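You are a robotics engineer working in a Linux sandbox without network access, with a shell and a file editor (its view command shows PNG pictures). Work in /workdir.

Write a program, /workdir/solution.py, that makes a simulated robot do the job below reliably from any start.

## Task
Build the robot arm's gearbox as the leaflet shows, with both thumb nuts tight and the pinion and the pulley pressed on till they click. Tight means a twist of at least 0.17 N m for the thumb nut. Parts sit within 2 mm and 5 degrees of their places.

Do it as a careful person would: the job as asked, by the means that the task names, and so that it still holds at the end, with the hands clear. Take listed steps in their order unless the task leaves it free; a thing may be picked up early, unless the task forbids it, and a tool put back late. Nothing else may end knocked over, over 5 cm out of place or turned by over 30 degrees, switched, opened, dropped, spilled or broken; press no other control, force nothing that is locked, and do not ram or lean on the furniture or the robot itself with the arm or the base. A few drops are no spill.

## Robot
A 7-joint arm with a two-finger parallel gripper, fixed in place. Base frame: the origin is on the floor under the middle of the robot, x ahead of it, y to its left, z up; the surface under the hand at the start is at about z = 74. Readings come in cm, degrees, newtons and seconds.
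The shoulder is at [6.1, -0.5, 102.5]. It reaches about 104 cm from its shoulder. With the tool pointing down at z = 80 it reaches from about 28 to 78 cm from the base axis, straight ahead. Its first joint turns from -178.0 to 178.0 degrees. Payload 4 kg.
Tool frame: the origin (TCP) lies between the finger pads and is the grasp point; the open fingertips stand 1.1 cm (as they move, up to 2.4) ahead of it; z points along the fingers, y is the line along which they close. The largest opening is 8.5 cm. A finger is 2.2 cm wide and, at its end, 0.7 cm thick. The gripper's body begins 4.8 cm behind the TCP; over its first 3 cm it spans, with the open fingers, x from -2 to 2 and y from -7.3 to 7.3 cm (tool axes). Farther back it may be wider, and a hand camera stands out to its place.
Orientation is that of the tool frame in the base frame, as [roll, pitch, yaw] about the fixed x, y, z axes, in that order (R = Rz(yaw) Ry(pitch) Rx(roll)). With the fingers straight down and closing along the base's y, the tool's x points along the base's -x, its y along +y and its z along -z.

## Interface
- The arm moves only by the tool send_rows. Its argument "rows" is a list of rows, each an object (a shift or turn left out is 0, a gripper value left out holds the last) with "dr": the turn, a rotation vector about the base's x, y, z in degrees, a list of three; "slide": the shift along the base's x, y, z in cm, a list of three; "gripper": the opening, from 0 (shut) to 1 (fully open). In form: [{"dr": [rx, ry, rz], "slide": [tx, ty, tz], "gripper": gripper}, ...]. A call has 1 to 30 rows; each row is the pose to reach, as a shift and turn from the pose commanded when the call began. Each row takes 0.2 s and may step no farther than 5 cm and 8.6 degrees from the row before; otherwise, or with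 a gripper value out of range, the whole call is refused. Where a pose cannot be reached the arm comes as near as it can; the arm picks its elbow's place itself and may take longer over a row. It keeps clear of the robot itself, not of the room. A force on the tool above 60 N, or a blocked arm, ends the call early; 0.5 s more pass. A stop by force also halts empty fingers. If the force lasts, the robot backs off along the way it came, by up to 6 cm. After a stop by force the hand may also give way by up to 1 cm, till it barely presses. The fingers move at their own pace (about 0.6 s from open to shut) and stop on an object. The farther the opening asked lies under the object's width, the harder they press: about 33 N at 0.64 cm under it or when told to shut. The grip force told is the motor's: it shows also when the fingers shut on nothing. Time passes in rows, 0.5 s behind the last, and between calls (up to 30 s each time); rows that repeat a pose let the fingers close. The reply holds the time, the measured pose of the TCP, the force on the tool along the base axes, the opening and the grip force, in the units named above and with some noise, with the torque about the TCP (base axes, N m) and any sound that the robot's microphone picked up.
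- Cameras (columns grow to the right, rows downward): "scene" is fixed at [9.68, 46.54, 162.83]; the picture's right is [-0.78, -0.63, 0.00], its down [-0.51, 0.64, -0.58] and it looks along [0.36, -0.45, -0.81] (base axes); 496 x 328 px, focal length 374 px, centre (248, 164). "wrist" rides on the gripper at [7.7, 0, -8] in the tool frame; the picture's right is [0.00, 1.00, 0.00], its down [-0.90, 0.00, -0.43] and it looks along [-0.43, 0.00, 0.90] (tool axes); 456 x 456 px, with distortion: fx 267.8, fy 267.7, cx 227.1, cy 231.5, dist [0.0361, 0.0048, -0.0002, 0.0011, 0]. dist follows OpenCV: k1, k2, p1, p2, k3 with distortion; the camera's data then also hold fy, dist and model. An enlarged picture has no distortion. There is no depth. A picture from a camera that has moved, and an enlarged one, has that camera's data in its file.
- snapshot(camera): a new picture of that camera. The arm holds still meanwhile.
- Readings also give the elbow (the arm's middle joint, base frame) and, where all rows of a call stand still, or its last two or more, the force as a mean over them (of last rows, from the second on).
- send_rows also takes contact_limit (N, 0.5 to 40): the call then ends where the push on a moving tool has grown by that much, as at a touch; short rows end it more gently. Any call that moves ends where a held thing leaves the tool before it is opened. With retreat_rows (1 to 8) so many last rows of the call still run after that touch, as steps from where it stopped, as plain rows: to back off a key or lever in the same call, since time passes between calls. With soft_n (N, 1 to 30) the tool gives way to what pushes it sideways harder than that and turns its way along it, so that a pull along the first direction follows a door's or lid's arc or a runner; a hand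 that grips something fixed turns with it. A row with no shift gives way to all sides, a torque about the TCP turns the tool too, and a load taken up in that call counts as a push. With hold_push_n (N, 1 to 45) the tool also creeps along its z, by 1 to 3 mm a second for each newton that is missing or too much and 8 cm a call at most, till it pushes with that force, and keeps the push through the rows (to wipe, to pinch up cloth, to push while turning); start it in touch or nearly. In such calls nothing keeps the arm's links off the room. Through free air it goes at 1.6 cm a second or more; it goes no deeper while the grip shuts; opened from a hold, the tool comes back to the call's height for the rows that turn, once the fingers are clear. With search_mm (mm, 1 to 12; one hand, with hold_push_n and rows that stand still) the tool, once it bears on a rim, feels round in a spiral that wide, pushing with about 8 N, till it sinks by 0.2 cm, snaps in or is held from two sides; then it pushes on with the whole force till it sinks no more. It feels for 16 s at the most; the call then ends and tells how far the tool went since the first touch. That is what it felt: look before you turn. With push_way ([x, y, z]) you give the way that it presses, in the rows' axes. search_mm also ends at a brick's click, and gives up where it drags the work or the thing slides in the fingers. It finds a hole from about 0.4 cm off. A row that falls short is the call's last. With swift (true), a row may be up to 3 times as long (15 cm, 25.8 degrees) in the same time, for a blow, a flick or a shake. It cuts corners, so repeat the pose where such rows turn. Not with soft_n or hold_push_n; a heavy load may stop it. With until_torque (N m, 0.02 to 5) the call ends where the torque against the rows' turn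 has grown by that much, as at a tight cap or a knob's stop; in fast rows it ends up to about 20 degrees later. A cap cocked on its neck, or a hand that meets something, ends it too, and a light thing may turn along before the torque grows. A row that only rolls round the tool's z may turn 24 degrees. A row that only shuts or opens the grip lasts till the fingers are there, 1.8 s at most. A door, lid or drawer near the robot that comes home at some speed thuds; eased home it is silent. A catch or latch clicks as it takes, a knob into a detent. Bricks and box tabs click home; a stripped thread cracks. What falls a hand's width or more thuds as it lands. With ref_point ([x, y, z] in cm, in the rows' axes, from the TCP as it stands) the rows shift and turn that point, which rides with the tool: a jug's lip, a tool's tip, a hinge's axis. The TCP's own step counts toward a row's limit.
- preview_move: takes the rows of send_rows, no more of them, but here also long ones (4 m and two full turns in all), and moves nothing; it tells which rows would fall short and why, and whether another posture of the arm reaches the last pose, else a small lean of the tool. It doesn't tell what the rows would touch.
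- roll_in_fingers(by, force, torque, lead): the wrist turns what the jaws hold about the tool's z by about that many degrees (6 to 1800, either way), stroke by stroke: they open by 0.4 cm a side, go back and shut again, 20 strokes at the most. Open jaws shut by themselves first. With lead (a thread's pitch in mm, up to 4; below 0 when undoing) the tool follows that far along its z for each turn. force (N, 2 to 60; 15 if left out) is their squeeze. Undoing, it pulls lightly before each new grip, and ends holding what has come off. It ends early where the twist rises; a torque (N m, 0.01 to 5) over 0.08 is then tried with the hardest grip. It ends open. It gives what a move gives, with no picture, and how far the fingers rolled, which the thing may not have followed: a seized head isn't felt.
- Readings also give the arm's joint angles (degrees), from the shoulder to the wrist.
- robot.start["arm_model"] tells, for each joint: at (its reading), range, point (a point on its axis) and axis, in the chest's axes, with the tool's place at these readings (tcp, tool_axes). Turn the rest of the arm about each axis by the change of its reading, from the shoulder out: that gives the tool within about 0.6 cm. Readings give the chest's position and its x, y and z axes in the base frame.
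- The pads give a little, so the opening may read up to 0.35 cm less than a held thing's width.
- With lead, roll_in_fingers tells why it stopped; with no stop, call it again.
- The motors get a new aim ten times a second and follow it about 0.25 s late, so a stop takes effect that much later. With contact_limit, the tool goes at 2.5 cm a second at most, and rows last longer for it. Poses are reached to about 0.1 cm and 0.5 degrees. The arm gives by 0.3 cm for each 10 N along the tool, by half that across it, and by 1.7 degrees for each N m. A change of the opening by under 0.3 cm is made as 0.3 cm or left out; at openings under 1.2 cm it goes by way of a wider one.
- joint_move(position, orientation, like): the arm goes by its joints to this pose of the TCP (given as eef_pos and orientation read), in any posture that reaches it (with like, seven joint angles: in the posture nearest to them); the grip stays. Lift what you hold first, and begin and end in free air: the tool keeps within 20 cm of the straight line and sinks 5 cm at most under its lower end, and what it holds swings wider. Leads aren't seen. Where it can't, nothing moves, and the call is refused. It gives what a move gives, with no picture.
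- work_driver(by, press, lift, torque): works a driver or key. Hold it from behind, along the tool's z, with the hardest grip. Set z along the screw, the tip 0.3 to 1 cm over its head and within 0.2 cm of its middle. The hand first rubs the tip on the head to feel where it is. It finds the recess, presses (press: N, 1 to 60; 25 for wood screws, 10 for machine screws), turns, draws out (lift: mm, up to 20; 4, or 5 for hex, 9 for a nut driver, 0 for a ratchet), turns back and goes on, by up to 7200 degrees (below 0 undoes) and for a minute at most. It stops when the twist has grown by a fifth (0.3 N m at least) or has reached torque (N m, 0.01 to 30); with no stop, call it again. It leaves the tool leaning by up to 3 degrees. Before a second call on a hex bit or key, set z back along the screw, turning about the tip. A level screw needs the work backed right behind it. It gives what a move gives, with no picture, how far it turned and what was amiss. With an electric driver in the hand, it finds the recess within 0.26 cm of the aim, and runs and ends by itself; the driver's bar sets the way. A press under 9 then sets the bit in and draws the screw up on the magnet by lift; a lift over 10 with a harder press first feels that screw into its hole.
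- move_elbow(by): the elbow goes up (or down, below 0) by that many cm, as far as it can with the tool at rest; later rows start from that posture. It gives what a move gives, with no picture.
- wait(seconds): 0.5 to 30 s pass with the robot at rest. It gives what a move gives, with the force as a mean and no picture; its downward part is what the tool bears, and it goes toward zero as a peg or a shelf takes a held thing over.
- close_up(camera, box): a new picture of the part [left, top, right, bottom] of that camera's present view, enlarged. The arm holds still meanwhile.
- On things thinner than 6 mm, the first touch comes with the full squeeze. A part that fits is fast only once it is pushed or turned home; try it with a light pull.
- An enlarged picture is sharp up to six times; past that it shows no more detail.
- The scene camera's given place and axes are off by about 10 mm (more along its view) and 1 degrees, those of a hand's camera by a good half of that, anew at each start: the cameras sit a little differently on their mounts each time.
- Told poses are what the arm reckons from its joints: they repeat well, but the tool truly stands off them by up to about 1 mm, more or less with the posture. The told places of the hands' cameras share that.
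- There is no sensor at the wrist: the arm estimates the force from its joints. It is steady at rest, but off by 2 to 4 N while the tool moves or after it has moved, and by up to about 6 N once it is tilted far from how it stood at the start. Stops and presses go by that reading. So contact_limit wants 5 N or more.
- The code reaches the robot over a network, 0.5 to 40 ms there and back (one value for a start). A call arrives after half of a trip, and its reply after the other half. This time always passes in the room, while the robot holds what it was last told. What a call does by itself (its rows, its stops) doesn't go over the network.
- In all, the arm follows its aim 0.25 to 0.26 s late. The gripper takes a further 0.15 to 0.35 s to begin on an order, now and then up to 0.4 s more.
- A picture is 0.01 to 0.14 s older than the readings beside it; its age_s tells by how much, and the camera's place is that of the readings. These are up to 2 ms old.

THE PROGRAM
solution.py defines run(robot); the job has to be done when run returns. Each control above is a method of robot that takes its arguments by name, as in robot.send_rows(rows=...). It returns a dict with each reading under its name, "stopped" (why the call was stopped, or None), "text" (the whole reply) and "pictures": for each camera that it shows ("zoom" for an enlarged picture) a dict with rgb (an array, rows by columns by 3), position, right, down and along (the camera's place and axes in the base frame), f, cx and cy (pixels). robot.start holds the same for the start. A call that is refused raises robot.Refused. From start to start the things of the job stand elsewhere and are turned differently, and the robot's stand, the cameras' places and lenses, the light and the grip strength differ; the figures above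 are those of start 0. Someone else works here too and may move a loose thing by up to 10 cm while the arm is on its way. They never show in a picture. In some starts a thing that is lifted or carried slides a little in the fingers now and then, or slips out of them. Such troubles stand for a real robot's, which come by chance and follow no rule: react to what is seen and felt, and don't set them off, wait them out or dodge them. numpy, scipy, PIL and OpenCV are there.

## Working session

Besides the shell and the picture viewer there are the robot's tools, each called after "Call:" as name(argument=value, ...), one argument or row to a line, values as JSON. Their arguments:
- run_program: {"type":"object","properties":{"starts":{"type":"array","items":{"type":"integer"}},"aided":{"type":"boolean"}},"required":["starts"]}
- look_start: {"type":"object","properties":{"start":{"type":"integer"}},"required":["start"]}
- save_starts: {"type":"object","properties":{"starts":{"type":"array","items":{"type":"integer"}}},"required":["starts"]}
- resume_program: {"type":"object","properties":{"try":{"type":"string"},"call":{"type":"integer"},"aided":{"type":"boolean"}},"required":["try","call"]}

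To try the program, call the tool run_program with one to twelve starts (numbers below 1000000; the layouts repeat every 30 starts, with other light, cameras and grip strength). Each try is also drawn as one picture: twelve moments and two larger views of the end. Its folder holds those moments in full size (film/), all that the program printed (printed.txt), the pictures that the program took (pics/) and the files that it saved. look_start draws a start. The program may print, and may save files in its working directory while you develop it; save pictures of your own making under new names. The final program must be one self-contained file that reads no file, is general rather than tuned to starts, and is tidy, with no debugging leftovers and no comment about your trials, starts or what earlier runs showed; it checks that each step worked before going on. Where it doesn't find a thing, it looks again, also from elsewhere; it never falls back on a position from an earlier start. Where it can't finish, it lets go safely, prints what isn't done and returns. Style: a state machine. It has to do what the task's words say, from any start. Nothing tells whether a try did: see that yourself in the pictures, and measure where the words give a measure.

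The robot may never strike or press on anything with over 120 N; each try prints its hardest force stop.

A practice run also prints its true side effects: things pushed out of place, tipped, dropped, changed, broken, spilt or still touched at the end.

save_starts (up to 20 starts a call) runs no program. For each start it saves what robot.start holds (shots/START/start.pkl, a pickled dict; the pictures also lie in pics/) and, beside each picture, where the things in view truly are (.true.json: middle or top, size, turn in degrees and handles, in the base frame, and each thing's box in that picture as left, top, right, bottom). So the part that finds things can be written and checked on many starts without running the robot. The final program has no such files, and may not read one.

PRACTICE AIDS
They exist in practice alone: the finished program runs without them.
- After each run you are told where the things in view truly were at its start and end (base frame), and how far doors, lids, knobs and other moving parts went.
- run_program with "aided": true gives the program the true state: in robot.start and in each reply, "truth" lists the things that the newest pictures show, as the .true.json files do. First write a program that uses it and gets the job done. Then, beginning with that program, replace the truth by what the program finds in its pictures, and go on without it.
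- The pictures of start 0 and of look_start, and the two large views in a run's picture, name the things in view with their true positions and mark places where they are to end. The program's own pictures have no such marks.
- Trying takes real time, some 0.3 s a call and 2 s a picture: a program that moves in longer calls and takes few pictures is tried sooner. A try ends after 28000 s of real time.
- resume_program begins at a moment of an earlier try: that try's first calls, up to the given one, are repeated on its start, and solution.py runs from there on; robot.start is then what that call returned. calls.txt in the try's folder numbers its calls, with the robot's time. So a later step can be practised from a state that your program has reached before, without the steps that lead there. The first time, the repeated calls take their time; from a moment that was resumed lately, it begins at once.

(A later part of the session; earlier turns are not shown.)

View /workdir/runs/046_start97/film.png

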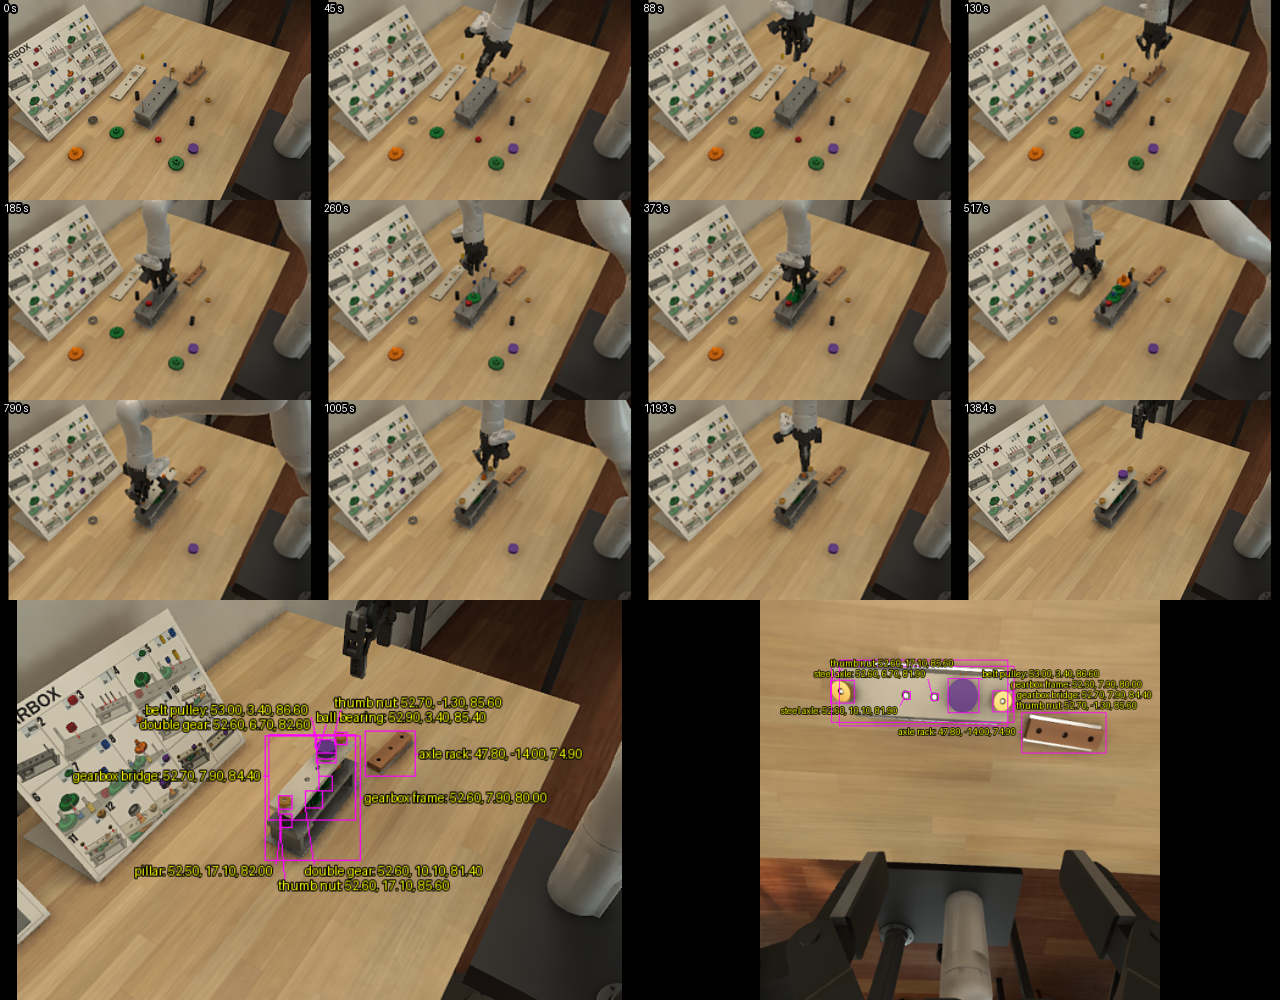

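View /workdir/runs/046_start98/film.png

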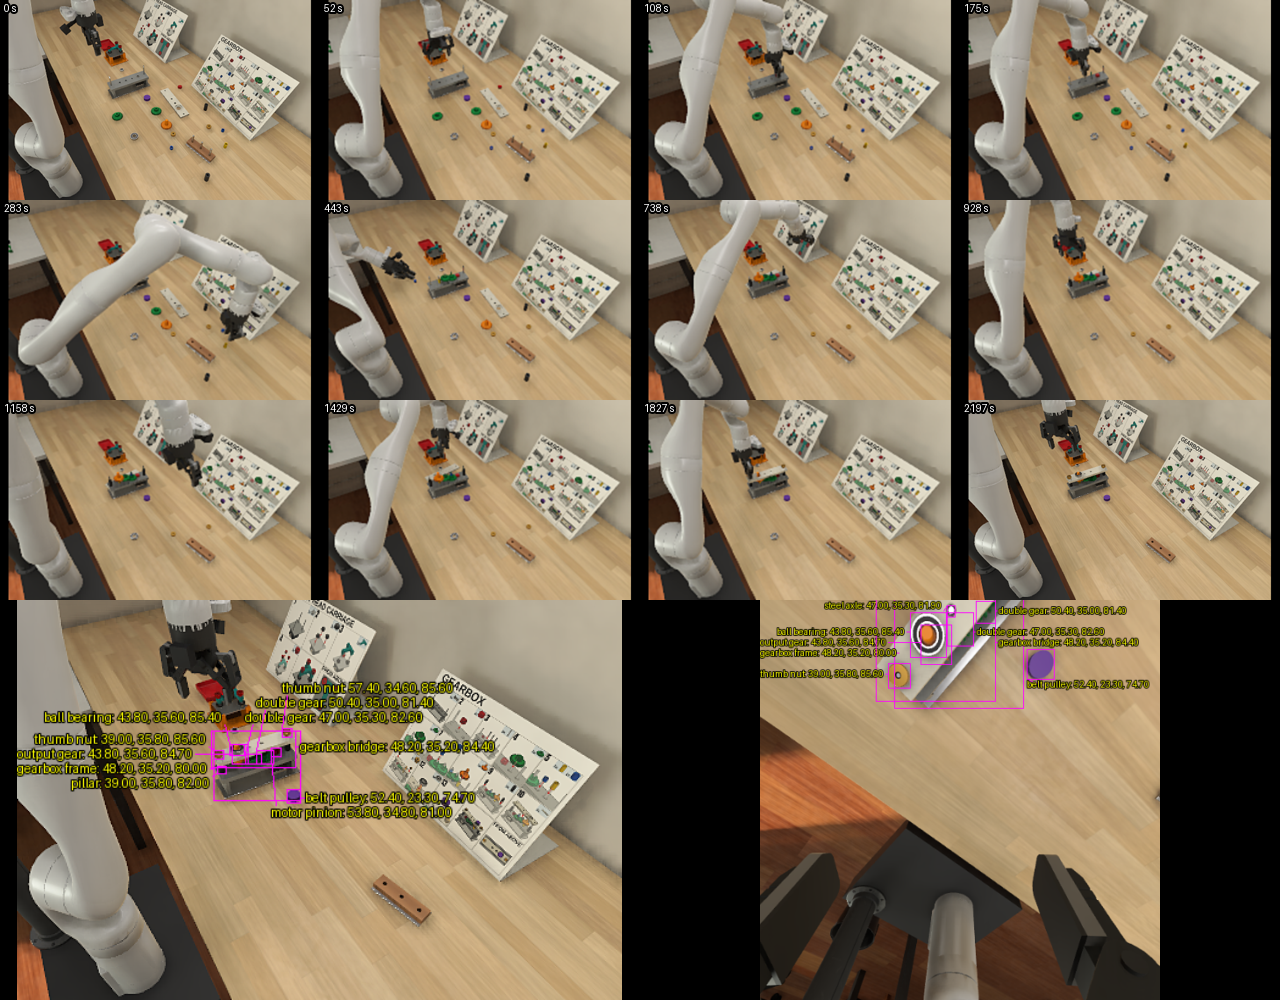

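```bash
cd /workdir; ls runs/046_start97 runs/046_start97/pics | head -30; cat dev/p7_job.py
```

```text
runs/046_start97:
calls.txt
film
film.png
pics
printed.txt
solution.py

runs/046_start97/pics:
000_scene.json
000_scene.png
000_wrist.json
000_wrist.png
004_wrist.json
004_wrist.png
006_wrist.json
006_wrist.png
008_wrist.json
008_wrist.png
012_wrist.json
012_wrist.png
014_wrist.json
014_wrist.png
017_wrist.json
017_wrist.png
019_wrist.json
019_wrist.png
022_zoom.json
022_zoom.png
024_zoom.json


# ---------------------------------------------------------------- the job

@dataclass
class Step:
    """A part of the leaflet. Heights are those of its foot over the frame's."""
    name: str
    kind: str
    x: float                # its place along the frame
    seat: float             # its height at home
    peg: str                # what it goes onto or into
    entry: float            # its height where it first meets that
    slide: float = 0.0      # the last bit that it slides by itself, where the fingers have no room
    meshes: str = None      # the gear whose small teeth it meets
    pressed: bool = False

    @property
    def fastened(self):
        return self.pressed or self.kind == "thumb nut"


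STEPS = [
    Step("pinion", "pinion", MOTOR, BOSS, "shaft", MOTOR_TOP, pressed=True),
    Step("axle 1", "axle", AXLES[0], AXLE_FOOT, "hole", BOSS),
    Step("axle 2", "axle", AXLES[1], AXLE_FOOT, "hole", BOSS),
    Step("axle 3", "axle", AXLES[2], AXLE_FOOT, "hole", BOSS),
    Step("gear on axle 1", "double gear", AXLES[0], BOSS, "axle 1", AXLE_TOP, meshes="pinion"),
    Step("spacer on axle 2", "short spacer", AXLES[1], BOSS, "axle 2", AXLE_TOP, slide=0.9),
    Step("spacer on axle 3", "long spacer", AXLES[2], BOSS, "axle 3", AXLE_TOP),
    Step("gear on axle 2", "double gear", AXLES[1], BOSS + 1.2, "axle 2", AXLE_TOP, meshes="gear on axle 1"),
    Step("spacer on axle 1", "short spacer", AXLES[0], BOSS + 2.3, "axle 1", AXLE_TOP),
    Step("output gear", "output gear", AXLES[2], BOSS + 2.4, "axle 3", AXLE_TOP, meshes="gear on axle 2"),
    Step("pillar 1", "pillar", STUDS[0], PLATE, "stud", STUD_TOP),
    Step("pillar 2", "pillar", STUDS[1], PLATE, "stud", STUD_TOP),
    Step("bridge", "bridge", 0.0, PLATE + 3.7, "frame", STUD_TOP),
    Step("thumb nut 1", "thumb nut", STUDS[0], PLATE + 4.7, "stud", STUD_TOP, slide=0.5),
    Step("thumb nut 2", "thumb nut", STUDS[1], PLATE + 4.7, "stud", STUD_TOP, slide=0.5),
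    Step("bearing", "bearing", AXLES[2], PLATE + 4.2, "output gear", BOSS + 5.1),
    Step("pulley", "pulley", AXLES[2], BOSS + 5.2, "output gear", BOSS + 6.4, pressed=True),
]

# Lookouts over the table: azimuth, distance from the shoulder, and lean of the hand.
LOOKOUTS = [(-24, 36, 11), (6, 36, 11), (38, 36, 11), (48, 56, 23), (26, 56, 23), (4, 56, 23), (-18, 56, 23)]
MORE_LOOKOUTS = [(-38, 50, 20), (-8, 46, 16), (16, 46, 16), (60, 42, 14), (64, 58, 26), (36, 62, 32), (-28, 62, 32)]
TIGHT_TWIST, FIRM_TWIST, LAST_TURN = 0.19, 0.32, 60
SETBACKS = 14
LIKELY = 0.64
LEDGES = {"frame": (PLATE,), "bridge": (1.0,), "rack": (1.8, RACK_FLOOR)}
FIRM_GRIP = (0.5, 0.5, 0.02, 0.2, 0.3, 10.0)
SINKING = (0, 0.1, 0.5, 0, 0, 10.0)


def lookouts_near(point):
    return [(azimuth(point) + aside, np.clip(apart(point, SHOULDER) - 4, 34, 60), 16) for aside in (0, 20, -20)]


class Builder:
    """The state machine. Each state is a method that does its work and gives the next state."""

    def __init__(self, robot):
        self.robot, self.arm, self.room = robot, Arm(robot), Room()
        self.eyes = Eyes(robot, self.arm)
        self.gearbox, self.fitted, self.doubts = None, {}, []
        self.first_views = {}     # what each lookout showed in the survey
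        self.first_things = []    # what stood on the table then
        self.part = None          # the step's part as it stands before it is picked
        self.load = None          # the part in the fingers, in tool axes
        self.goal = None          # where the arm is to bring it
        self.placed = None        # the part on the gearbox, till it is checked
        self.missed_at = None     # where the part was lost
        self.finds = []           # what the search has taken for it since it was last held
        self.width = self.clicks = self.fastenings = self.setbacks = 0
        self.fast = self.gearbox_sought = False

    def run(self):
        state = self.survey
        while state:
            note("--", state.__name__, self.step.name if self.step else "")  # DBG
            try:
                state = state()
            except (Trouble, self.robot.Refused, ValueError, cv2.error) as trouble:
                if not isinstance(trouble, Trouble): note("EXCEPTION", traceback.format_exc()); print("EXCEPTION")  # DBG
                print(f"{self.step.name if self.step else 'end'}: {trouble}")
                note("TROUBLE", trouble, self.arm.stopped, truth_of(self))  # DBG
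                self.setbacks += 1
                state = self.recover if self.setbacks <= SETBACKS + 3 else None
        undone = self.doubts + [step.name for step in STEPS if step.name not in self.fitted]
        print("Not done: " + ", ".join(undone) if undone else "The gearbox is built.")

    # ---- helpers

    @property
    def step(self):
        return STEPS[len(self.fitted)] if len(self.fitted) < len(STEPS) else None

    @property
    def span(self):
        return 2 * SHAPES[self.step.kind].ball[1] + 1

    def holding(self):
        return self.load is not None and abs(self.arm.width - self.width) < 0.3

    def fit_to_insert(self):
        """Whether the part sits in the fingers so that it can go in."""
        least, most = {"axle": (-24, 48), "bearing": (-6, 6)}.get(self.step.kind, (-12, 12))
        return (least < upright_lean(self.load) < most and abs(self.load.axes[1, 2]) < 0.06
                and abs(self.width - GRIPS[self.step.kind][1]) < 0.3
                and self.can_lay(0 if self.load.axes[0, 0] > 0 else 180))

    def held(self):
        return self.load.carried_by(Thing("fingers", self.arm.position, self.arm.axes, shape=Shape()))

    def reach(self, station, opening=None, height=0.0):
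        """Goes to a station, or that high over it, if there is a way."""
        arm, (position, yaw, lean) = self.arm, station
        end = within_reach(position + height * UP, yaw, lean) if height else station
        route = self.room.route(arm.station, end, arm.width if opening is None else opening, self.load)
        if route:
            if opening is not None and opening < arm.width - 1:
                arm.grip(opening)
            if not arm.swing(route, opening) or arm.twisted:
                raise Trouble(arm.stopped or "the arm left its posture")
            arm.lift_elbow()
        return bool(route)

    def go(self, stations, opening=None, height=0.0):
        """Goes to the first of the stations that can be reached; gives it."""
        for station in stations:
            if self.reach(station, opening, height):
                return station
        raise Trouble("the hand has no way to its place")

    def sightings(self, part):
        """How often the search has found the part at this place."""
        return sum(apart(part.middle, old.middle) < 1.5 for old in self.finds)

    def varied(self, ways, part):
        """The ways to get at a part, with those put last that have failed at this place."""
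        tried = max(self.sightings(part) - 1, 0) % max(len(ways), 1)
        return ways[tried:] + ways[:tried]

    def approach(self, part, height):
        """Goes over the best grasp of a part that can be reached; gives it, or None."""
        grasps = self.varied(self.room.grasps(part, lambda yaw: self.can_lay(yaw - part.yaw)), part)
        return next((grasp for grasp in grasps if self.reach(grasp.station, grasp.opening, height)), None)

    def set_gearbox(self, pose):
        self.room.forget(self.gearbox)
        self.gearbox = Thing("frame", pose.position, pose.axes, pose.score,
                             Assembly([Thing("frame", np.zeros(3)), *self.fitted.values()]))
        self.room.things.append(self.gearbox)

    def work_yaw(self):
        """The hand's yaw over the gearbox: the fingers close across it."""
        around = azimuth(self.gearbox.world([self.step.x, 0, 0]))
        return around + wrap(self.gearbox.yaw - around, 180)

    def can_lay(self, yaw):
        """Whether the wrist can turn a part that is held at this yaw to it into line with the gearbox."""
        return self.step.kind != "bridge" or abs(wrap(self.gearbox.yaw + yaw - azimuth(self.gearbox.position))) < 148

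    def look_from(self, lookout):
        around, out, lean = lookout
        self.go([(at_height(SHOULDER + out * heading(around), TABLE + 36), around, lean)],
                None if self.load else FULL_OPENING)
        view = self.eyes.snapshot()
        if self.load:
            view.blind |= view.cover([self.held()], 4)
        return view

    def views_of(self, point, span):
        """Enlarged pictures of a point from three sides."""
        eyes, stands, views = self.eyes, [], []
        for way, lean in itertools.product(range(-120, 121, 30), (0, 12, 24, 36)):
            axes = hand_axes(azimuth(point) + way, lean)
            eye = point - 25 * axes @ eyes.tilt[:, 2]
            hidden = any(thing.shape.hides(thing.local([point + 0.5 * UP]), thing.local(eye))[0]
                         for thing in self.room.having("frame", "leaflet"))
            stands.append((eye, 20 * hidden + abs(way) / 100 + lean / 6,
                           (eye - axes @ eyes.place, azimuth(point) + way, lean)))
        for _ in range(3):
            others = [view.eye for view in views] or [point]
            stands.sort(key=lambda stand: stand[1] - min(12, *(apart(stand[0], other) for other in others)))
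            if any(self.reach(station, FULL_OPENING) for _, _, station in stands):
                views.append(eyes.zoom(point, span))
        return views

    def examine(self, point, without):
        """The step's part, if it stands or lies anyhow near the point."""
        kind = self.step.kind
        known = [piece for thing in self.room.things
                 if thing.kind not in ("unknown", "leaflet") and thing is not without
                 for piece in thing.pieces() if apart(piece.middle, point) < piece.shape.ball[1] + self.span + 4]
        levels = [TABLE] + [thing.position[2] + ledge for thing in known for ledge in LEDGES.get(thing.kind, ())
                            if (np.abs(thing.local(point)[:2]) < thing.shape.boxes[1].max(0)[:2] + 3).all()]
        views = self.views_of(point, self.span + 6)
        if len(views) < 2:
            return None
        part = find_fallen(views, kind, point, [level for level in levels if abs(level + 1 - point[2]) < 2.5], known)
        sketch("exam", views[0], [part], known); dump_exam(self, views, kind, point, levels, known)  # DBG
        note("exam", part.middle, part.tilt, part.score, truth_of(self))  # DBG
        return part if part.score > LIKELY else None

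    def suspects(self, near):
        """Looks round, first near a point, and gives each place worth examining with what seems to stand there."""
        kind, room = self.step.kind, self.room
        for count, lookout in enumerate(([] if near is None else lookouts_near(near)) + LOOKOUTS + MORE_LOOKOUTS):
            before, view = room.having(kind), self.look_from(lookout)
            if kind in ("bridge", "axle"):
                self.find_large_things([view])
            self.take_stock(view, 1.8 if count < 3 else 1.3)
            yield from [(thing.middle, thing) for thing in room.having(kind) if thing not in before]
            known = [thing for thing in room.things if thing.kind != "unknown"]
            spots = tinted_spots(view, kind, known)
            if lookout in self.first_views:
                spots = changed_spots(view, self.first_views[lookout], kind, known + self.first_things) + spots
                note("changed", changed_spots(view, self.first_views[lookout], kind, known + self.first_things))  # DBG
            yield from [(point, None) for point in spots]
            tops = [piece.world([x, 0, LEDGES[piece.kind][0] + 1]) for thing in known for piece in thing.pieces()
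                    if piece.kind in LEDGES for x in ((-3, 3) if piece.kind == "rack" else (-7.5, -2.5, 2.5, 7.5))]
            if near is not None:
                yield from [(point, None) for point in sorted(tops, key=lambda top: apart(top, near))
                            if apart(point, near) < (8 if count < 2 else 25)]
        yield from [(point, None) for point in tops]

    def unchanged(self, part):
        """Whether the place of a find looks as it did in the survey."""
        for lookout, earlier in self.first_views.items():
            if earlier.clear(earlier.project(part.middle), [self.gearbox]):
                view = self.look_from(lookout)
                inside = view.cover([part])
                note("unchanged", part.middle, changes(view, earlier)[inside].sum(), inside.sum())  # DBG
                return changes(view, earlier)[inside].sum() < 0.05 * inside.sum()
        return False

    def find_large_things(self, views):
        """Looks for the bridge and for the rack with its axles, as far as they are still wanted."""
        room = self.room
        for kind, top in (("bridge", 1.0), ("rack", 1.8)):
            if kind in self.fitted:
                continue
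            others = [thing for thing in room.having("frame", "leaflet", "bridge") if thing.kind != kind]
            thing = find_flat(views, Thing(kind, np.zeros(3)), top, others)
            note(kind, thing.position, thing.yaw, thing.score)  # DBG
            if thing.score > 0.44 and not any(apart(thing.middle, old.middle) < 0.5 for old in room.having(kind)):
                room.forget(*room.having(kind))
                room.things.append(thing)
                if kind == "rack" and "axle 3" not in self.fitted:
                    room.forget(*room.having("axle"))
                    room.things += [Thing("axle", thing.world([x, 0, RACK_FLOOR])) for x in RACK_SLOTS]

    def take_stock(self, view, least=1.8):
        """Looks closely at all that stands out in a view from here and is not known yet."""
        room = self.room
        known = [thing for thing in room.things if thing.kind != "unknown"]
        for point, width, strength in find_spots(view, known):
            if strength < least or not view.shows(view.project(point), 12):
                continue
            if any(apart(thing.middle, point) < RADII[thing.kind] + 0.8 for thing in room.having(*LOOKS)):
                continue
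            close = self.eyes.zoom(point, 9.0) if width < 7 else None
            thing = identify(close, point) if close else None
            if close: sketch("spot", close, [thing])  # DBG
            if thing and any(apart(other.middle, thing.middle) < 1.0 for other in room.having(*LOOKS)):
                continue
            if not thing and strength > 2.5 and width > 1.2 and apart(point, SHOULDER) > 34:
< truncated lines 299-441 >
...place, with their tips on its top."""
        arm, part = self.arm, self.part
        self.room.forget(part)
        self.missed_at = part.middle
        for (position, yaw, lean), shift in self.varied(self.room.shoves(part), part):
            if self.reach((position, yaw, lean), 0, 2.0):
                note("shove", position, yaw, lean, shift)  # DBG
                if arm.line(position + 0.6 * UP, hand_axes(yaw, lean), step=0.4, contact_limit=10):
                    arm.line(position - 0.5 * UP, step=0.15, contact_limit=6)
                    arm.line(arm.aim - 0.2 * UP)
                    arm.line(arm.aim + shift, step=0.3, contact_limit=12)
                    self.missed_at = part.middle + shift
                arm.rise(2.5)
                break
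        raise Trouble(f"the fingers could not get round the {part.kind}")

    def pick(self):
        arm, part = self.arm, self.part
        grasp = self.approach(part, part.top - part.floor + 0.7 - (0 if part.toppled else GRIPS[part.kind][0]))
        if not grasp:
            return self.shove
        position, yaw, lean = grasp.station
        note("grasp", grasp, "laying", laying(part.kind, part.axes[:, 2] @ hand_axes(yaw, lean)), arm.joints)  # DBG
        self.room.forget(part)
        self.missed_at = part.middle
        if not arm.line(position, hand_axes(yaw, lean), step=0.4, contact_limit=10):
            raise Trouble(f"the fingers met something at the {part.kind}")
        arm.grip(0)
        if abs(arm.width - grasp.width) > (0.3 if part.toppled else 0.2):
            raise Trouble(f"the fingers missed the {part.kind}")
        view = self.eyes.zoom(part.middle, self.span + 1)
        hand = self.eyes.hand(view, arm.width)
        screens = [hand, *self.room.having("rack")]
        held = part.moved(-hand.axes[:, 1] * hand.local(part.middle)[1])
        held = refine([view], match(view, spins(held), 0.15, screens), FIRM_GRIP, hand_axes(yaw), screens)
        sketch("grip", view, [held], screens)  # DBG
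        self.load, self.width = held.relative_to(hand), arm.width
        self.missed_at, self.goal, self.finds = None, None, []
        note("grip", arm.width, self.load.position, held.score)  # DBG
        if not arm.rise(3.0 if part.floor < TABLE + 1 else max(CARRY_HEIGHT - part.floor, 3.0)):
            raise Trouble(f"the {part.kind} did not come up")
        return self.set_down if part.toppled else self.aim

    def set_down(self):
        """Puts the held part down on a free place, upright if the hand can lean that far, for a better grip."""
        arm, room = self.arm, self.room
        position, yaw, lean = self.go(room.free_stands(self.load, self.width, arm.position), height=2.0)
        if self.held().tilt < 3 and abs(lean) < 30:
            self.see_load()
            position, yaw, lean = self.go(room.free_stands(self.load, self.width, self.held().position), height=2.0)
        arm.line(position + 0.6 * UP, hand_axes(yaw, lean), step=0.5, contact_limit=10)
        arm.line(position - 0.3 * UP, step=0.1, contact_limit=6)
        part = self.held().foot_down()
        note("laid", part.middle, part.floor - TABLE, part.tilt, "lean", lean, arm.position - position, bool(arm.stopped), arm.joints)  # DBG
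        self.let_go()
        if part.tilt < 3:
            room.things.append(Thing(part.kind, at_height(part.position, TABLE), turn(UP * part.yaw)))
        else:
            self.missed_at = part.middle
        self.setbacks += 1
        return self.withdraw if self.setbacks > SETBACKS else self.fetch if part.tilt < 3 else self.search

    def let_go(self):
        """Opens the fingers and lifts them over the part."""
        arm = self.arm
        top = self.held().top if self.load else arm.position[2]
        arm.grip(self.width + JAW_ROOM)
        self.load = None
        arm.rise(max(top - arm.position[2] + tip_reach(arm.width), 0) + 1.5, 0.5)

    def aim(self):
        """Carries the part over the gearbox and measures it and its peg from one stand."""
        arm, step = self.arm, self.step
        if not self.fit_to_insert():
            return self.set_down
        yaw, x = self.work_yaw(), step.x
        aside = -heading(yaw) * max(RADII[step.kind] + 0.9 - (CARRY_HEIGHT - TABLE - step.entry) / 2, 0)
        if step.kind == "bridge":
            yaw = self.gearbox.yaw + (0 if self.load.axes[0, 0] > 0 else 180)
            aside, x = 4.2 * heading(yaw + 90), STUDS[1] * np.sign(self.load.axes[0, 0])
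        lean = upright_lean(self.load)
        foot = at_height(self.gearbox.world([step.x, 0, 0]) + aside, CARRY_HEIGHT)
        self.go([(foot - hand_axes(yaw, lean) @ self.load.position, yaw, lean)])
        held, hand = self.see_load()
        if not self.fit_to_insert():
            return self.set_down
        view = self.eyes.zoom(self.gearbox.world([x, 0, step.entry]), 12 if step.kind == "bridge" else 7)
        box = peg = self.see_gearbox(view, [hand, held])
        sketch("peg", view, [box], [hand, held])  # DBG
        if box.score < 0.22 and not self.gearbox_sought:
            return self.find_gearbox
        self.gearbox_sought = False
        if step.peg != "frame":
            expected = self.fitted.get(step.peg) or Thing(step.peg, [x, 0, step.entry])
            others = [thing.carried_by(box) for thing in self.fitted.values() if thing is not expected]
            peg = refine([view], expected.carried_by(box), (0.1, 0.1, 0, 0, 0, 0), screens=[hand, held, *others])
            note("peg", box.local(peg.position) - expected.position, peg.score)  # DBG
        self.set_gearbox(box)
        spin = 0.0
        if step.meshes:
            mate = self.fitted[step.meshes].yaw / TOOTH_PITCH["pinion"]
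            spin = wrap(box.yaw + 180 + (0.5 - mate) * TOOTH_PITCH[step.kind] - held.yaw, TOOTH_PITCH[step.kind])
        elif step.kind == "bridge":
            spin = wrap(box.yaw - held.yaw)
        seat = at_height(peg.position, box.position[2] + step.seat) + arm.position - hand.position
        self.goal = Thing(step.kind, seat, turn(UP * (held.yaw + spin)))
        self.clicks, self.fastenings, self.fast = arm.clicks, 0, False
        return self.insert

    def find_gearbox(self):
        """Finds the gearbox anew after it has been moved."""
        views = [self.look_from(lookout) for lookout in lookouts_near(self.gearbox.position)]
        box = find_moved(views, self.gearbox, self.room.having("leaflet", "bridge"))
        if box.score > 0.25:
            self.set_gearbox(box)
        self.gearbox_sought = True
        raise Trouble("the gearbox was not where it had been")

    def insert(self):
        """Lowers the part by touch, feeling for the hole or the teeth's gaps where it bears."""
        arm, step, goal = self.arm, self.step, self.goal
        yaw, lean = arm.yaw + wrap(goal.yaw - self.held().yaw), upright_lean(self.load)
        axes, offset = hand_axes(yaw, lean if abs(lean) > 1.5 else 0.0), np.zeros(3)
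        for height in (CARRY_HEIGHT - goal.position[2], step.entry - step.seat + 1.0, step.entry - step.seat + 0.4):
            foot = goal.position + height * UP
            if not arm.line(foot - axes @ self.load.position + offset, axes, step=1.0, contact_limit=12):
                raise Trouble(f"the {step.kind} met something on its way down")
            offset += 0.6 * at_height(foot - self.held().position, 0)
        for attempt, twist in enumerate((0, 5, -10, 13, -16)):
            overrun = 0.3 if step.slide == 0 or step.kind == "thumb nut" else 0.0
            arm.line(arm.aim - (self.over_seat() - step.slide + overrun) * UP, step=0.15, contact_limit=6)
            note("insert", self.held().position - goal.position, arm.force, bool(arm.stopped))  # DBG
            if not self.holding():
                raise Trouble(f"the {step.kind} slipped out")
            near = 0.4 if step.pressed else step.slide + (0.15 if step.meshes or attempt == 0 else 0.3)
            if self.over_seat() < near:
                break
            if step.meshes and self.over_seat() < 1.6 and not step.pressed:
                arm.line(arm.aim + 0.2 * UP, turn(UP * (twist or 2)) @ arm.aim_axes)
            elif attempt < 2:
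                arm.push(10, search_mm=3)
                tell("search", arm); note("   ", self.held().position - goal.position)  # DBG
                if self.over_seat() < step.slide + 0.3:
                    break
        most = 0.6 if step.pressed else step.slide + 0.3
        if self.over_seat() > most:
            self.see_load([self.gearbox])
        if self.over_seat() > most:
            raise Trouble(f"the {step.kind} does not go home")
        self.placed = self.seated(self.held().yaw)
        if step.kind == "thumb nut":
            arm.grip(self.width + JAW_ROOM)
            self.load = None
        else:
            self.let_go()
        return self.fasten

    def fasten(self):
        """Makes the placed part fast if it is to be."""
        step = self.step
        self.fast |= self.arm.clicks > self.clicks if step.pressed else not step.fastened
        if self.fast or self.fastenings == 3:
            return self.check
        self.fastenings += 1
        return self.press if step.pressed else self.tighten

    def press(self):
        """Presses the part with the shut fingertips till it clicks."""
        arm, top = self.arm, self.goal.position + (HEIGHTS[self.step.kind] + tip_reach(0)) * UP
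        if apart(arm.position, top) > 1.0:
            self.go([(top, self.work_yaw(), 0)], height=4.0)
        arm.line(top + 1.5 * UP, hand_axes(arm.yaw))
        arm.grip(0)
        arm.line(arm.aim - 2.0 * UP, step=0.15, contact_limit=6)
        for force in (25, 35, 45):
            if arm.clicks == self.clicks:
                arm.push(force, 14)
                tell("press", arm); note("   ", arm.position - top)  # DBG
        for _ in range(2):
            if arm.clicks == self.clicks:
                arm.follow([(arm.aim - 0.15 * UP, arm.aim_axes)] * 4)
                tell("press more", arm)  # DBG
        arm.rise(3.5, 0.5)
        if arm.clicks == self.clicks:
            raise Trouble(f"the {self.step.kind} does not click")
        return self.fasten

    def tighten(self):
        """Runs the nut down its thread till it is felt to be tight, and then gives it a last firm turn."""
        arm, (tips, width) = self.arm, GRIPS["thumb nut"]
        seated = self.goal.position + (tips + tip_reach(width)) * UP
        if np.linalg.norm(arm.position - seated) > 1.5:
            self.go([(seated, self.work_yaw(), 0)], width + JAW_ROOM, 2.5)
            arm.line(seated + 0.3 * UP, step=0.3, contact_limit=10)
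        for _ in range(6):
            arm.line(at_height(seated, max(arm.position[2], seated[2])), hand_axes(arm.yaw))
            self.fast = arm.screw(1800, TIGHT_TWIST)
            tell("roll", arm); note("   ", arm.position - seated)  # DBG
            if self.fast:
                nut_truth(self)  # DBG
                arm.line(seated, hand_axes(arm.yaw))
                arm.screw(LAST_TURN, FIRM_TWIST)
                tell("last turn", arm); nut_truth(self)  # DBG
                break
        self.let_go()
        arm.swing([(arm.aim, self.work_yaw(), 0)])
        arm.lift_elbow()
        if not self.fast:
            raise Trouble("the thumb nut does not get tight")
        return self.fasten

    def inspect(self):
        """Looks whether a part that left the fingers over its peg has slid onto it."""
        self.placed = self.seated(self.goal.yaw)
        seen, _ = self.see_placed(3.5)
        note("inspect", seen.position - self.placed.position, edge_likeness(seen), truth_of(self))  # DBG
        if edge_likeness(seen) > 0.6:
            return self.fasten
        self.placed = self.goal = None
        return self.search

    def check(self):
        """Looks whether the part sits at home, from a second side if the first leaves doubt.

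        A part that was felt to go fast is never pulled at again, for the gearbox would come with it.
        """
        step = self.step
        for aside in (3.5, -3.5):
            seen, box = self.see_placed(aside)
            there, proud = edge_likeness(seen) > 0.55, seen.position[2] - box.position[2] - step.seat
            note("check", proud, seen.tilt, seen.score, edge_likeness(seen), truth_of(self))  # DBG
            home = there and proud < 0.35
            if home:
                break
        self.placed = self.missed_at = None
        if home or step.fastened and self.fast:
            if not (home and self.fast):
                self.doubts.append(f"{step.name} ({'not felt to be fast' if home else 'not seen at home'})")
            self.fitted[step.name] = Thing(step.kind, [step.x, 0, step.seat], turn(UP * (seen.yaw - box.yaw)))
            self.set_gearbox(box)
            self.setbacks, self.goal, self.finds = 0, None, []
            return self.fetch if self.step else self.withdraw
        if not there:
            self.missed_at = seen.position
            raise Trouble(f"the {step.kind} is not at its place")
        self.room.things.append(seen)
        raise Trouble(f"the {step.kind} stands proud")

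    def recover(self):
        """Gets the hand into free air and takes the step up again."""
        arm = self.arm
        arm.trust_readings()
        if self.gearbox is None:
            return self.survey if self.setbacks <= 3 else None
        if self.load is not None and not self.holding():
            self.missed_at, self.load = self.held().middle, None
        if self.setbacks % 5 == 0:
            self.room.forget(*self.room.having("unknown"))
        if self.load is None and arm.reply["finger_force"] > 5:
            arm.grip(arm.width + JAW_ROOM)
        low = self.held().floor if self.load else arm.position[2] - tip_reach(arm.width)
        if low < CARRY_HEIGHT - 1:
            arm.rise(CARRY_HEIGHT - low if apart(arm.position, SHOULDER) < 64 else 3.0)
        if arm.twisted or posture(arm.position, arm.axes, leeway=0.8) is None:
            around = azimuth(arm.position)
            arm.line(at_height(SHOULDER + 46 * heading(around), TABLE + 38))
            arm.unfold(at_height(SHOULDER + 46 * heading(around), TABLE + 38), around, 10)
        if not self.step or self.setbacks > SETBACKS:
            return self.set_down if self.load else self.withdraw
        if self.load or self.placed:
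            return self.aim if self.load else self.fasten
        if self.missed_at is None:
            return self.fetch
        return self.inspect if self.goal and apart(self.missed_at, self.goal.position) < 0.6 else self.search

    def withdraw(self):
        around = azimuth(self.arm.position)
        self.go([(at_height(SHOULDER + 40 * heading(around), TABLE + 34), around, 0)])


def run(robot):
    robot = Spy(robot)  # DBG
    try: return Builder(robot).run()  # DBG
    except Exception: return note(traceback.format_exc()), print('CRASH')  # DBG
    Builder(robot).run()
```

```bash
cd /workdir; grep -n "" runs/046_start97/calls.txt | sed -n '315,470p' | cut -c1-170
```

```text
315:315 490.2 s move_elbow
316:316 490.2 s close_up
317:317 490.2 s close_up
318:318 491.2 s send_rows
319:319 492.0 s send_rows
320:320 492.8 s send_rows
321:321 499.3 s send_rows
322:322 502.6 s send_rows
323:323 504.1 s send_rows
324:324 506.0 s send_rows
325:325 507.6 s send_rows
326:326 507.6 s close_up
327:327 509.3 s send_rows
328:328 511.4 s send_rows
329:329 511.4 s close_up
330:330 512.6 s send_rows
331:331 514.0 s send_rows
332:332 515.5 s send_rows
333:333 515.5 s close_up
334:334 516.7 s send_rows
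335:335 517.9 s send_rows
336:336 519.0 s send_rows
337:337 522.2 s send_rows
338:338 522.2 s snapshot
339:339 528.9 s send_rows
340:340 528.9 s close_up
341:341 533.3 s send_rows
342:342 533.3 s close_up
343:343 536.5 s send_rows
344:344 539.6 s send_rows
345:345 539.6 s close_up
346:346 554.4 s send_rows
347:347 559.1 s send_rows
348:348 563.8 s send_rows
349:349 565.1 s send_rows
350:350 567.6 s send_rows
351:351 568.4 s send_rows
352:352 571.9 s send_rows
353:353 573.0 s send_rows
354:354 574.1 s send_rows
355:355 576.8 s send_rows
356:356 581.5 s send_rows
357:357 581.5 s snapshot
358:358 588.2 s send_rows
359:359 588.2 s close_up
360:360 591.4 s send_rows
361:361 591.4 s close_up
362:362 594.6 s send_rows
363:363 597.7 s send_rows
364:364 597.7 s close_up
365:365 609.8 s send_rows
366:366 610.9 s send_rows
367:367 610.9 s close_up
368:368 612.0 s send_rows
369:369 613.3 s send_rows
370:370 615.0 s send_rows
371:371 615.0 s close_up
372:372 616.1 s send_rows
373:373 618.7 s send_rows
374:374 618.7 s close_up
375:375 619.0 s close_up
376:376 621.4 s send_rows
377:377 622.3 s send_rows
378:378 623.0 s send_rows
379:379 627.8 s send_rows
380:380 628.7 s send_rows
381:381 630.2 s send_rows
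382:382 631.1 s send_rows
383:383 631.1 s close_up
384:384 634.2 s send_rows
385:385 638.3 s send_rows
386:386 638.3 s close_up
387:387 639.7 s send_rows
388:388 641.2 s send_rows
389:389 642.3 s send_rows
390:390 642.3 s close_up
391:391 643.4 s send_rows
392:392 647.8 s send_rows
393:393 647.8 s close_up
394:394 647.9 s close_up
395:395 649.0 s send_rows
396:396 649.9 s send_rows
397:397 650.6 s send_rows
398:398 652.9 s send_rows
399:399 654.4 s send_rows
400:400 655.1 s send_rows
401:401 718.6 s roll_in_fingers
402:402 719.3 s send_rows
403:403 789.5 s roll_in_fingers
404:404 790.2 s send_rows
405:405 827.3 s roll_in_fingers
406:406 828.0 s send_rows
407:407 840.1 s roll_in_fingers
408:408 841.3 s send_rows
409:409 843.4 s send_rows
410:410 848.1 s send_rows
411:411 849.5 s send_rows
412:412 849.5 s close_up
413:413 852.4 s send_rows
414:414 856.5 s send_rows
415:415 856.5 s close_up
416:416 858.7 s send_rows
417:417 860.2 s send_rows
418:418 861.3 s send_rows
419:419 861.3 s close_up
420:420 862.4 s send_rows
421:421 866.2 s send_rows
422:422 866.2 s close_up
423:423 866.3 s close_up
424:424 867.4 s send_rows
425:425 868.2 s send_rows
426:426 869.0 s send_rows
427:427 871.8 s send_rows
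428:428 872.9 s send_rows
429:429 873.6 s send_rows
430:430 933.9 s roll_in_fingers
431:431 934.6 s send_rows
432:432 1004.7 s roll_in_fingers
433:433 1005.4 s send_rows
434:434 1054.8 s roll_in_fingers
435:435 1055.5 s send_rows
436:436 1070.6 s roll_in_fingers
437:437 1071.8 s send_rows
438:438 1073.9 s send_rows
439:439 1075.0 s send_rows
440:440 1075.9 s send_rows
441:441 1075.9 s close_up
442:442 1078.5 s send_rows
443:443 1083.8 s send_rows
444:444 1083.8 s close_up
445:445 1085.6 s send_rows
446:446 1086.7 s send_rows
447:447 1087.8 s send_rows
448:448 1087.8 s close_up
449:449 1089.0 s send_rows
450:450 1092.2 s send_rows
451:451 1092.2 s close_up
452:452 1092.3 s close_up
453:453 1093.6 s send_rows
454:454 1094.7 s send_rows
455:455 1095.4 s send_rows
456:456 1098.1 s send_rows
457:457 1115.2 s send_rows
458:458 1116.5 s send_rows
459:459 1133.6 s send_rows
460:460 1135.2 s send_rows
461:461 1136.5 s send_rows
462:462 1137.4 s send_rows
463:463 1137.4 s close_up
464:464 1139.3 s send_rows
465:465 1139.3 s close_up
466:466 1142.6 s send_rows
467:467 1144.7 s send_rows
468:468 1144.7 s close_up
469:469 1147.2 s send_rows
470:470 1148.5 s send_rows
```

```bash
cd /workdir; sed -n '295,445p' dev/p7_job.py
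```

```text
        if np.linalg.norm(held.position - expected.position) > 0.15: note("SLID", held.position, truth_of(self))  # DBG
        sketch("held", view, [held], screens)  # DBG
        self.load = held.relative_to(hand)
        return held, hand

    def see_gearbox(self, view, screens):
        box = match(view, [self.gearbox], 0.6, screens)
        b = refine([view], box, (0.5, 0.5, 0, 0, 0, 0.15), screens=screens)  # DBG
        note("box", self.gearbox.local(b.position), b.yaw - self.gearbox.yaw, b.score)  # DBG
        return refine([view], box, (0.5, 0.5, 0, 0, 0, 0.15), screens=screens)

    def see_placed(self, aside):
        """The placed part, fitted in a picture from one side, and the gearbox in that picture."""
        step, yaw = self.step, self.work_yaw()
        self.go([(at_height(self.placed.position, CARRY_HEIGHT + 2.5) + side * heading(yaw + 90), yaw, 0)
                 for side in (aside, -aside, 0)], FULL_OPENING)
        view = self.eyes.zoom(self.placed.middle, self.span + 3)
        hand = self.eyes.hand(view, self.arm.width)
        box = self.see_gearbox(view, [hand, self.placed])
        placed, screens, fits = Thing(step.kind, box.world([step.x, 0, step.seat]), self.placed.axes), [hand, box], []
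        for heights in ([0.0], np.arange(0.25, 2, 0.125)):
            seen = match(view, [guess.moved(UP * z) for guess in spins(placed) for z in heights], 0.03, screens)
            fits.append(refine([view], seen, (0.02, 0.02, 1, 1, 1, 10), screens=screens,
                               prior=placed.moved(twist=UP * wrap(seen.yaw - placed.yaw))))
        note("fits", [(round(float(t.position[2] - placed.position[2]), 2), round(float(t.score), 2)) for t in fits])  # DBG
        seen = phase_small_teeth(view, fits[int(fits[1].score > 1.25 * fits[0].score)], screens)
        seen = refine([view], seen, (0.01, 0.01, 0.01, 0, 0, 2), screens=screens)
        shifted = refine([view], match(view, [seen], 0.12, screens), (0.05, 0.05, 0.01, 0, 0, 2), screens=screens)
        note("loose", edge_likeness(seen), edge_likeness(shifted), likeness(view, seen))  # DBG
        seen.score = max(seen.score, shifted.score)
        sketch("check", view, [seen], screens)  # DBG
        return seen, box

    def seated(self, yaw):
        """The step's part as it is to sit."""
        return Thing(self.step.kind, self.gearbox.world([self.step.x, 0, self.step.seat]), turn(UP * yaw))

    def over_seat(self):
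        """How high the held part stands over its seat."""
        return self.held().position[2] - self.goal.position[2]

    # ---- states

    def survey(self):
        arm, room = self.arm, self.room
        around, out, lean = LOOKOUTS[0]
        arm.unfold(at_height(SHOULDER + out * heading(around), TABLE + 36), around, lean)
        lookouts = LOOKOUTS + (MORE_LOOKOUTS if self.setbacks else [])
        views = [self.look_from(lookout) for lookout in lookouts]
        frame = find_frame(views)
        note("frame", frame and (frame.position, frame.yaw, frame.score))  # DBG
        room.things = [frame] if frame else []
        frame = frame and self.eyes.calibrate(frame, room)
        if not frame:
            raise Trouble("the frame was not found")
        for view in views:
            view.remount(self.eyes.mount)
        room.things = find_leaflet(views)
        self.set_gearbox(frame)
        self.find_large_things(views)
        for lookout in lookouts:
            self.first_views[lookout] = self.look_from(lookout)
            self.take_stock(self.first_views[lookout])
        self.first_things = list(room.things)
        note("STOCK", [(t.kind, t.position[:2].round(1).tolist()) for t in room.things])  # DBG
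        return self.fetch

    def fetch(self):
        """Goes over the step's part and makes sure where it stands."""
        parts = self.room.having(self.step.kind)
        if not parts:
            return self.search
        self.part = part = min(parts, key=lambda thing: (not thing.toppled, apart(thing.middle, self.gearbox.position)))
        if part.toppled:
            return self.pick
        if not self.approach(part, HEIGHTS[part.kind] + 4):
            return self.shove
        view = self.eyes.zoom(part.middle, self.span + 2)
        screens = [self.eyes.hand(view, self.arm.width), *self.room.having("rack", "frame")]
        self.part = locate(view, part, 1.2, screens)
        sketch("look", view, [self.part], screens)  # DBG
        note("look", self.part.position - part.position, self.part.score, likeness(view, self.part), "lean", self.arm.lean)  # DBG
        self.room.forget(part)
        if likeness(view, self.part) < 0.55:
            self.missed_at = None if part.kind == "axle" and len(parts) > 1 else part.position
            raise Trouble(f"the {part.kind} is not where it was")
        self.room.things.append(self.part)
        return self.pick

    def search(self):
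        """Looks for the step's part where it went missing, and then all over the table."""
        room, near, self.missed_at, examined, finds = self.room, self.missed_at, None, [], []
        for point, seeming in self.suspects(near):
            if not seeming and any(np.linalg.norm(point - other) < 2.0 for other in examined):
                continue
            examined.append(point)
            part = self.examine(point, seeming) or seeming
            room.forget(seeming)
            if part:
                far = near is None or apart(part.middle, near) > 20
                doubt = 0.07 * self.sightings(part) + (0.08 + 0.2 * self.unchanged(part) if far else 0)
                finds.append(((0.7 if part is seeming else part.score) - doubt, part))
                if finds[-1][0] > LIKELY:
                    break
        if not finds:
            self.setbacks += 4
            raise Trouble(f"the {self.step.kind} is nowhere to be seen")
        part = max(finds, key=lambda find: find[0])[1]
        room.forget(*[thing for thing in room.having("unknown")
                      if apart(thing.position, part.middle) < part.shape.ball[1] + 1.5])
        room.things.append(part)
        self.finds.append(part)
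        return self.fetch

    def shove(self):
        """Drags a part that the fingers cannot get round to a freer place, with their tips on its top."""
        arm, part = self.arm, self.part
        self.room.forget(part)
        self.missed_at = part.middle
        for (position, yaw, lean), shift in self.varied(self.room.shoves(part), part):
            if self.reach((position, yaw, lean), 0, 2.0):
                note("shove", position, yaw, lean, shift)  # DBG
                if arm.line(position + 0.6 * UP, hand_axes(yaw, lean), step=0.4, contact_limit=10):
                    arm.line(position - 0.5 * UP, step=0.15, contact_limit=6)
                    arm.line(arm.aim - 0.2 * UP)
                    arm.line(arm.aim + shift, step=0.3, contact_limit=12)
                    self.missed_at = part.middle + shift
                arm.rise(2.5)
                break
        raise Trouble(f"the fingers could not get round the {part.kind}")

    def pick(self):
        arm, part = self.arm, self.part
        grasp = self.approach(part, part.top - part.floor + 0.7 - (0 if part.toppled else GRIPS[part.kind][0]))
        if not grasp:
            return self.shove
        position, yaw, lean = grasp.station
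        note("grasp", grasp, "laying", laying(part.kind, part.axes[:, 2] @ hand_axes(yaw, lean)), arm.joints)  # DBG
        self.room.forget(part)
        self.missed_at = part.middle
        if not arm.line(position, hand_axes(yaw, lean), step=0.4, contact_limit=10):
            raise Trouble(f"the fingers met something at the {part.kind}")
        arm.grip(0)
        if abs(arm.width - grasp.width) > (0.3 if part.toppled else 0.2):
            raise Trouble(f"the fingers missed the {part.kind}")
        view = self.eyes.zoom(part.middle, self.span + 1)
        hand = self.eyes.hand(view, arm.width)
        screens = [hand, *self.room.having("rack")]
        held = part.moved(-hand.axes[:, 1] * hand.local(part.middle)[1])
        held = refine([view], match(view, spins(held), 0.15, screens), FIRM_GRIP, hand_axes(yaw), screens)
        sketch("grip", view, [held], screens)  # DBG
```

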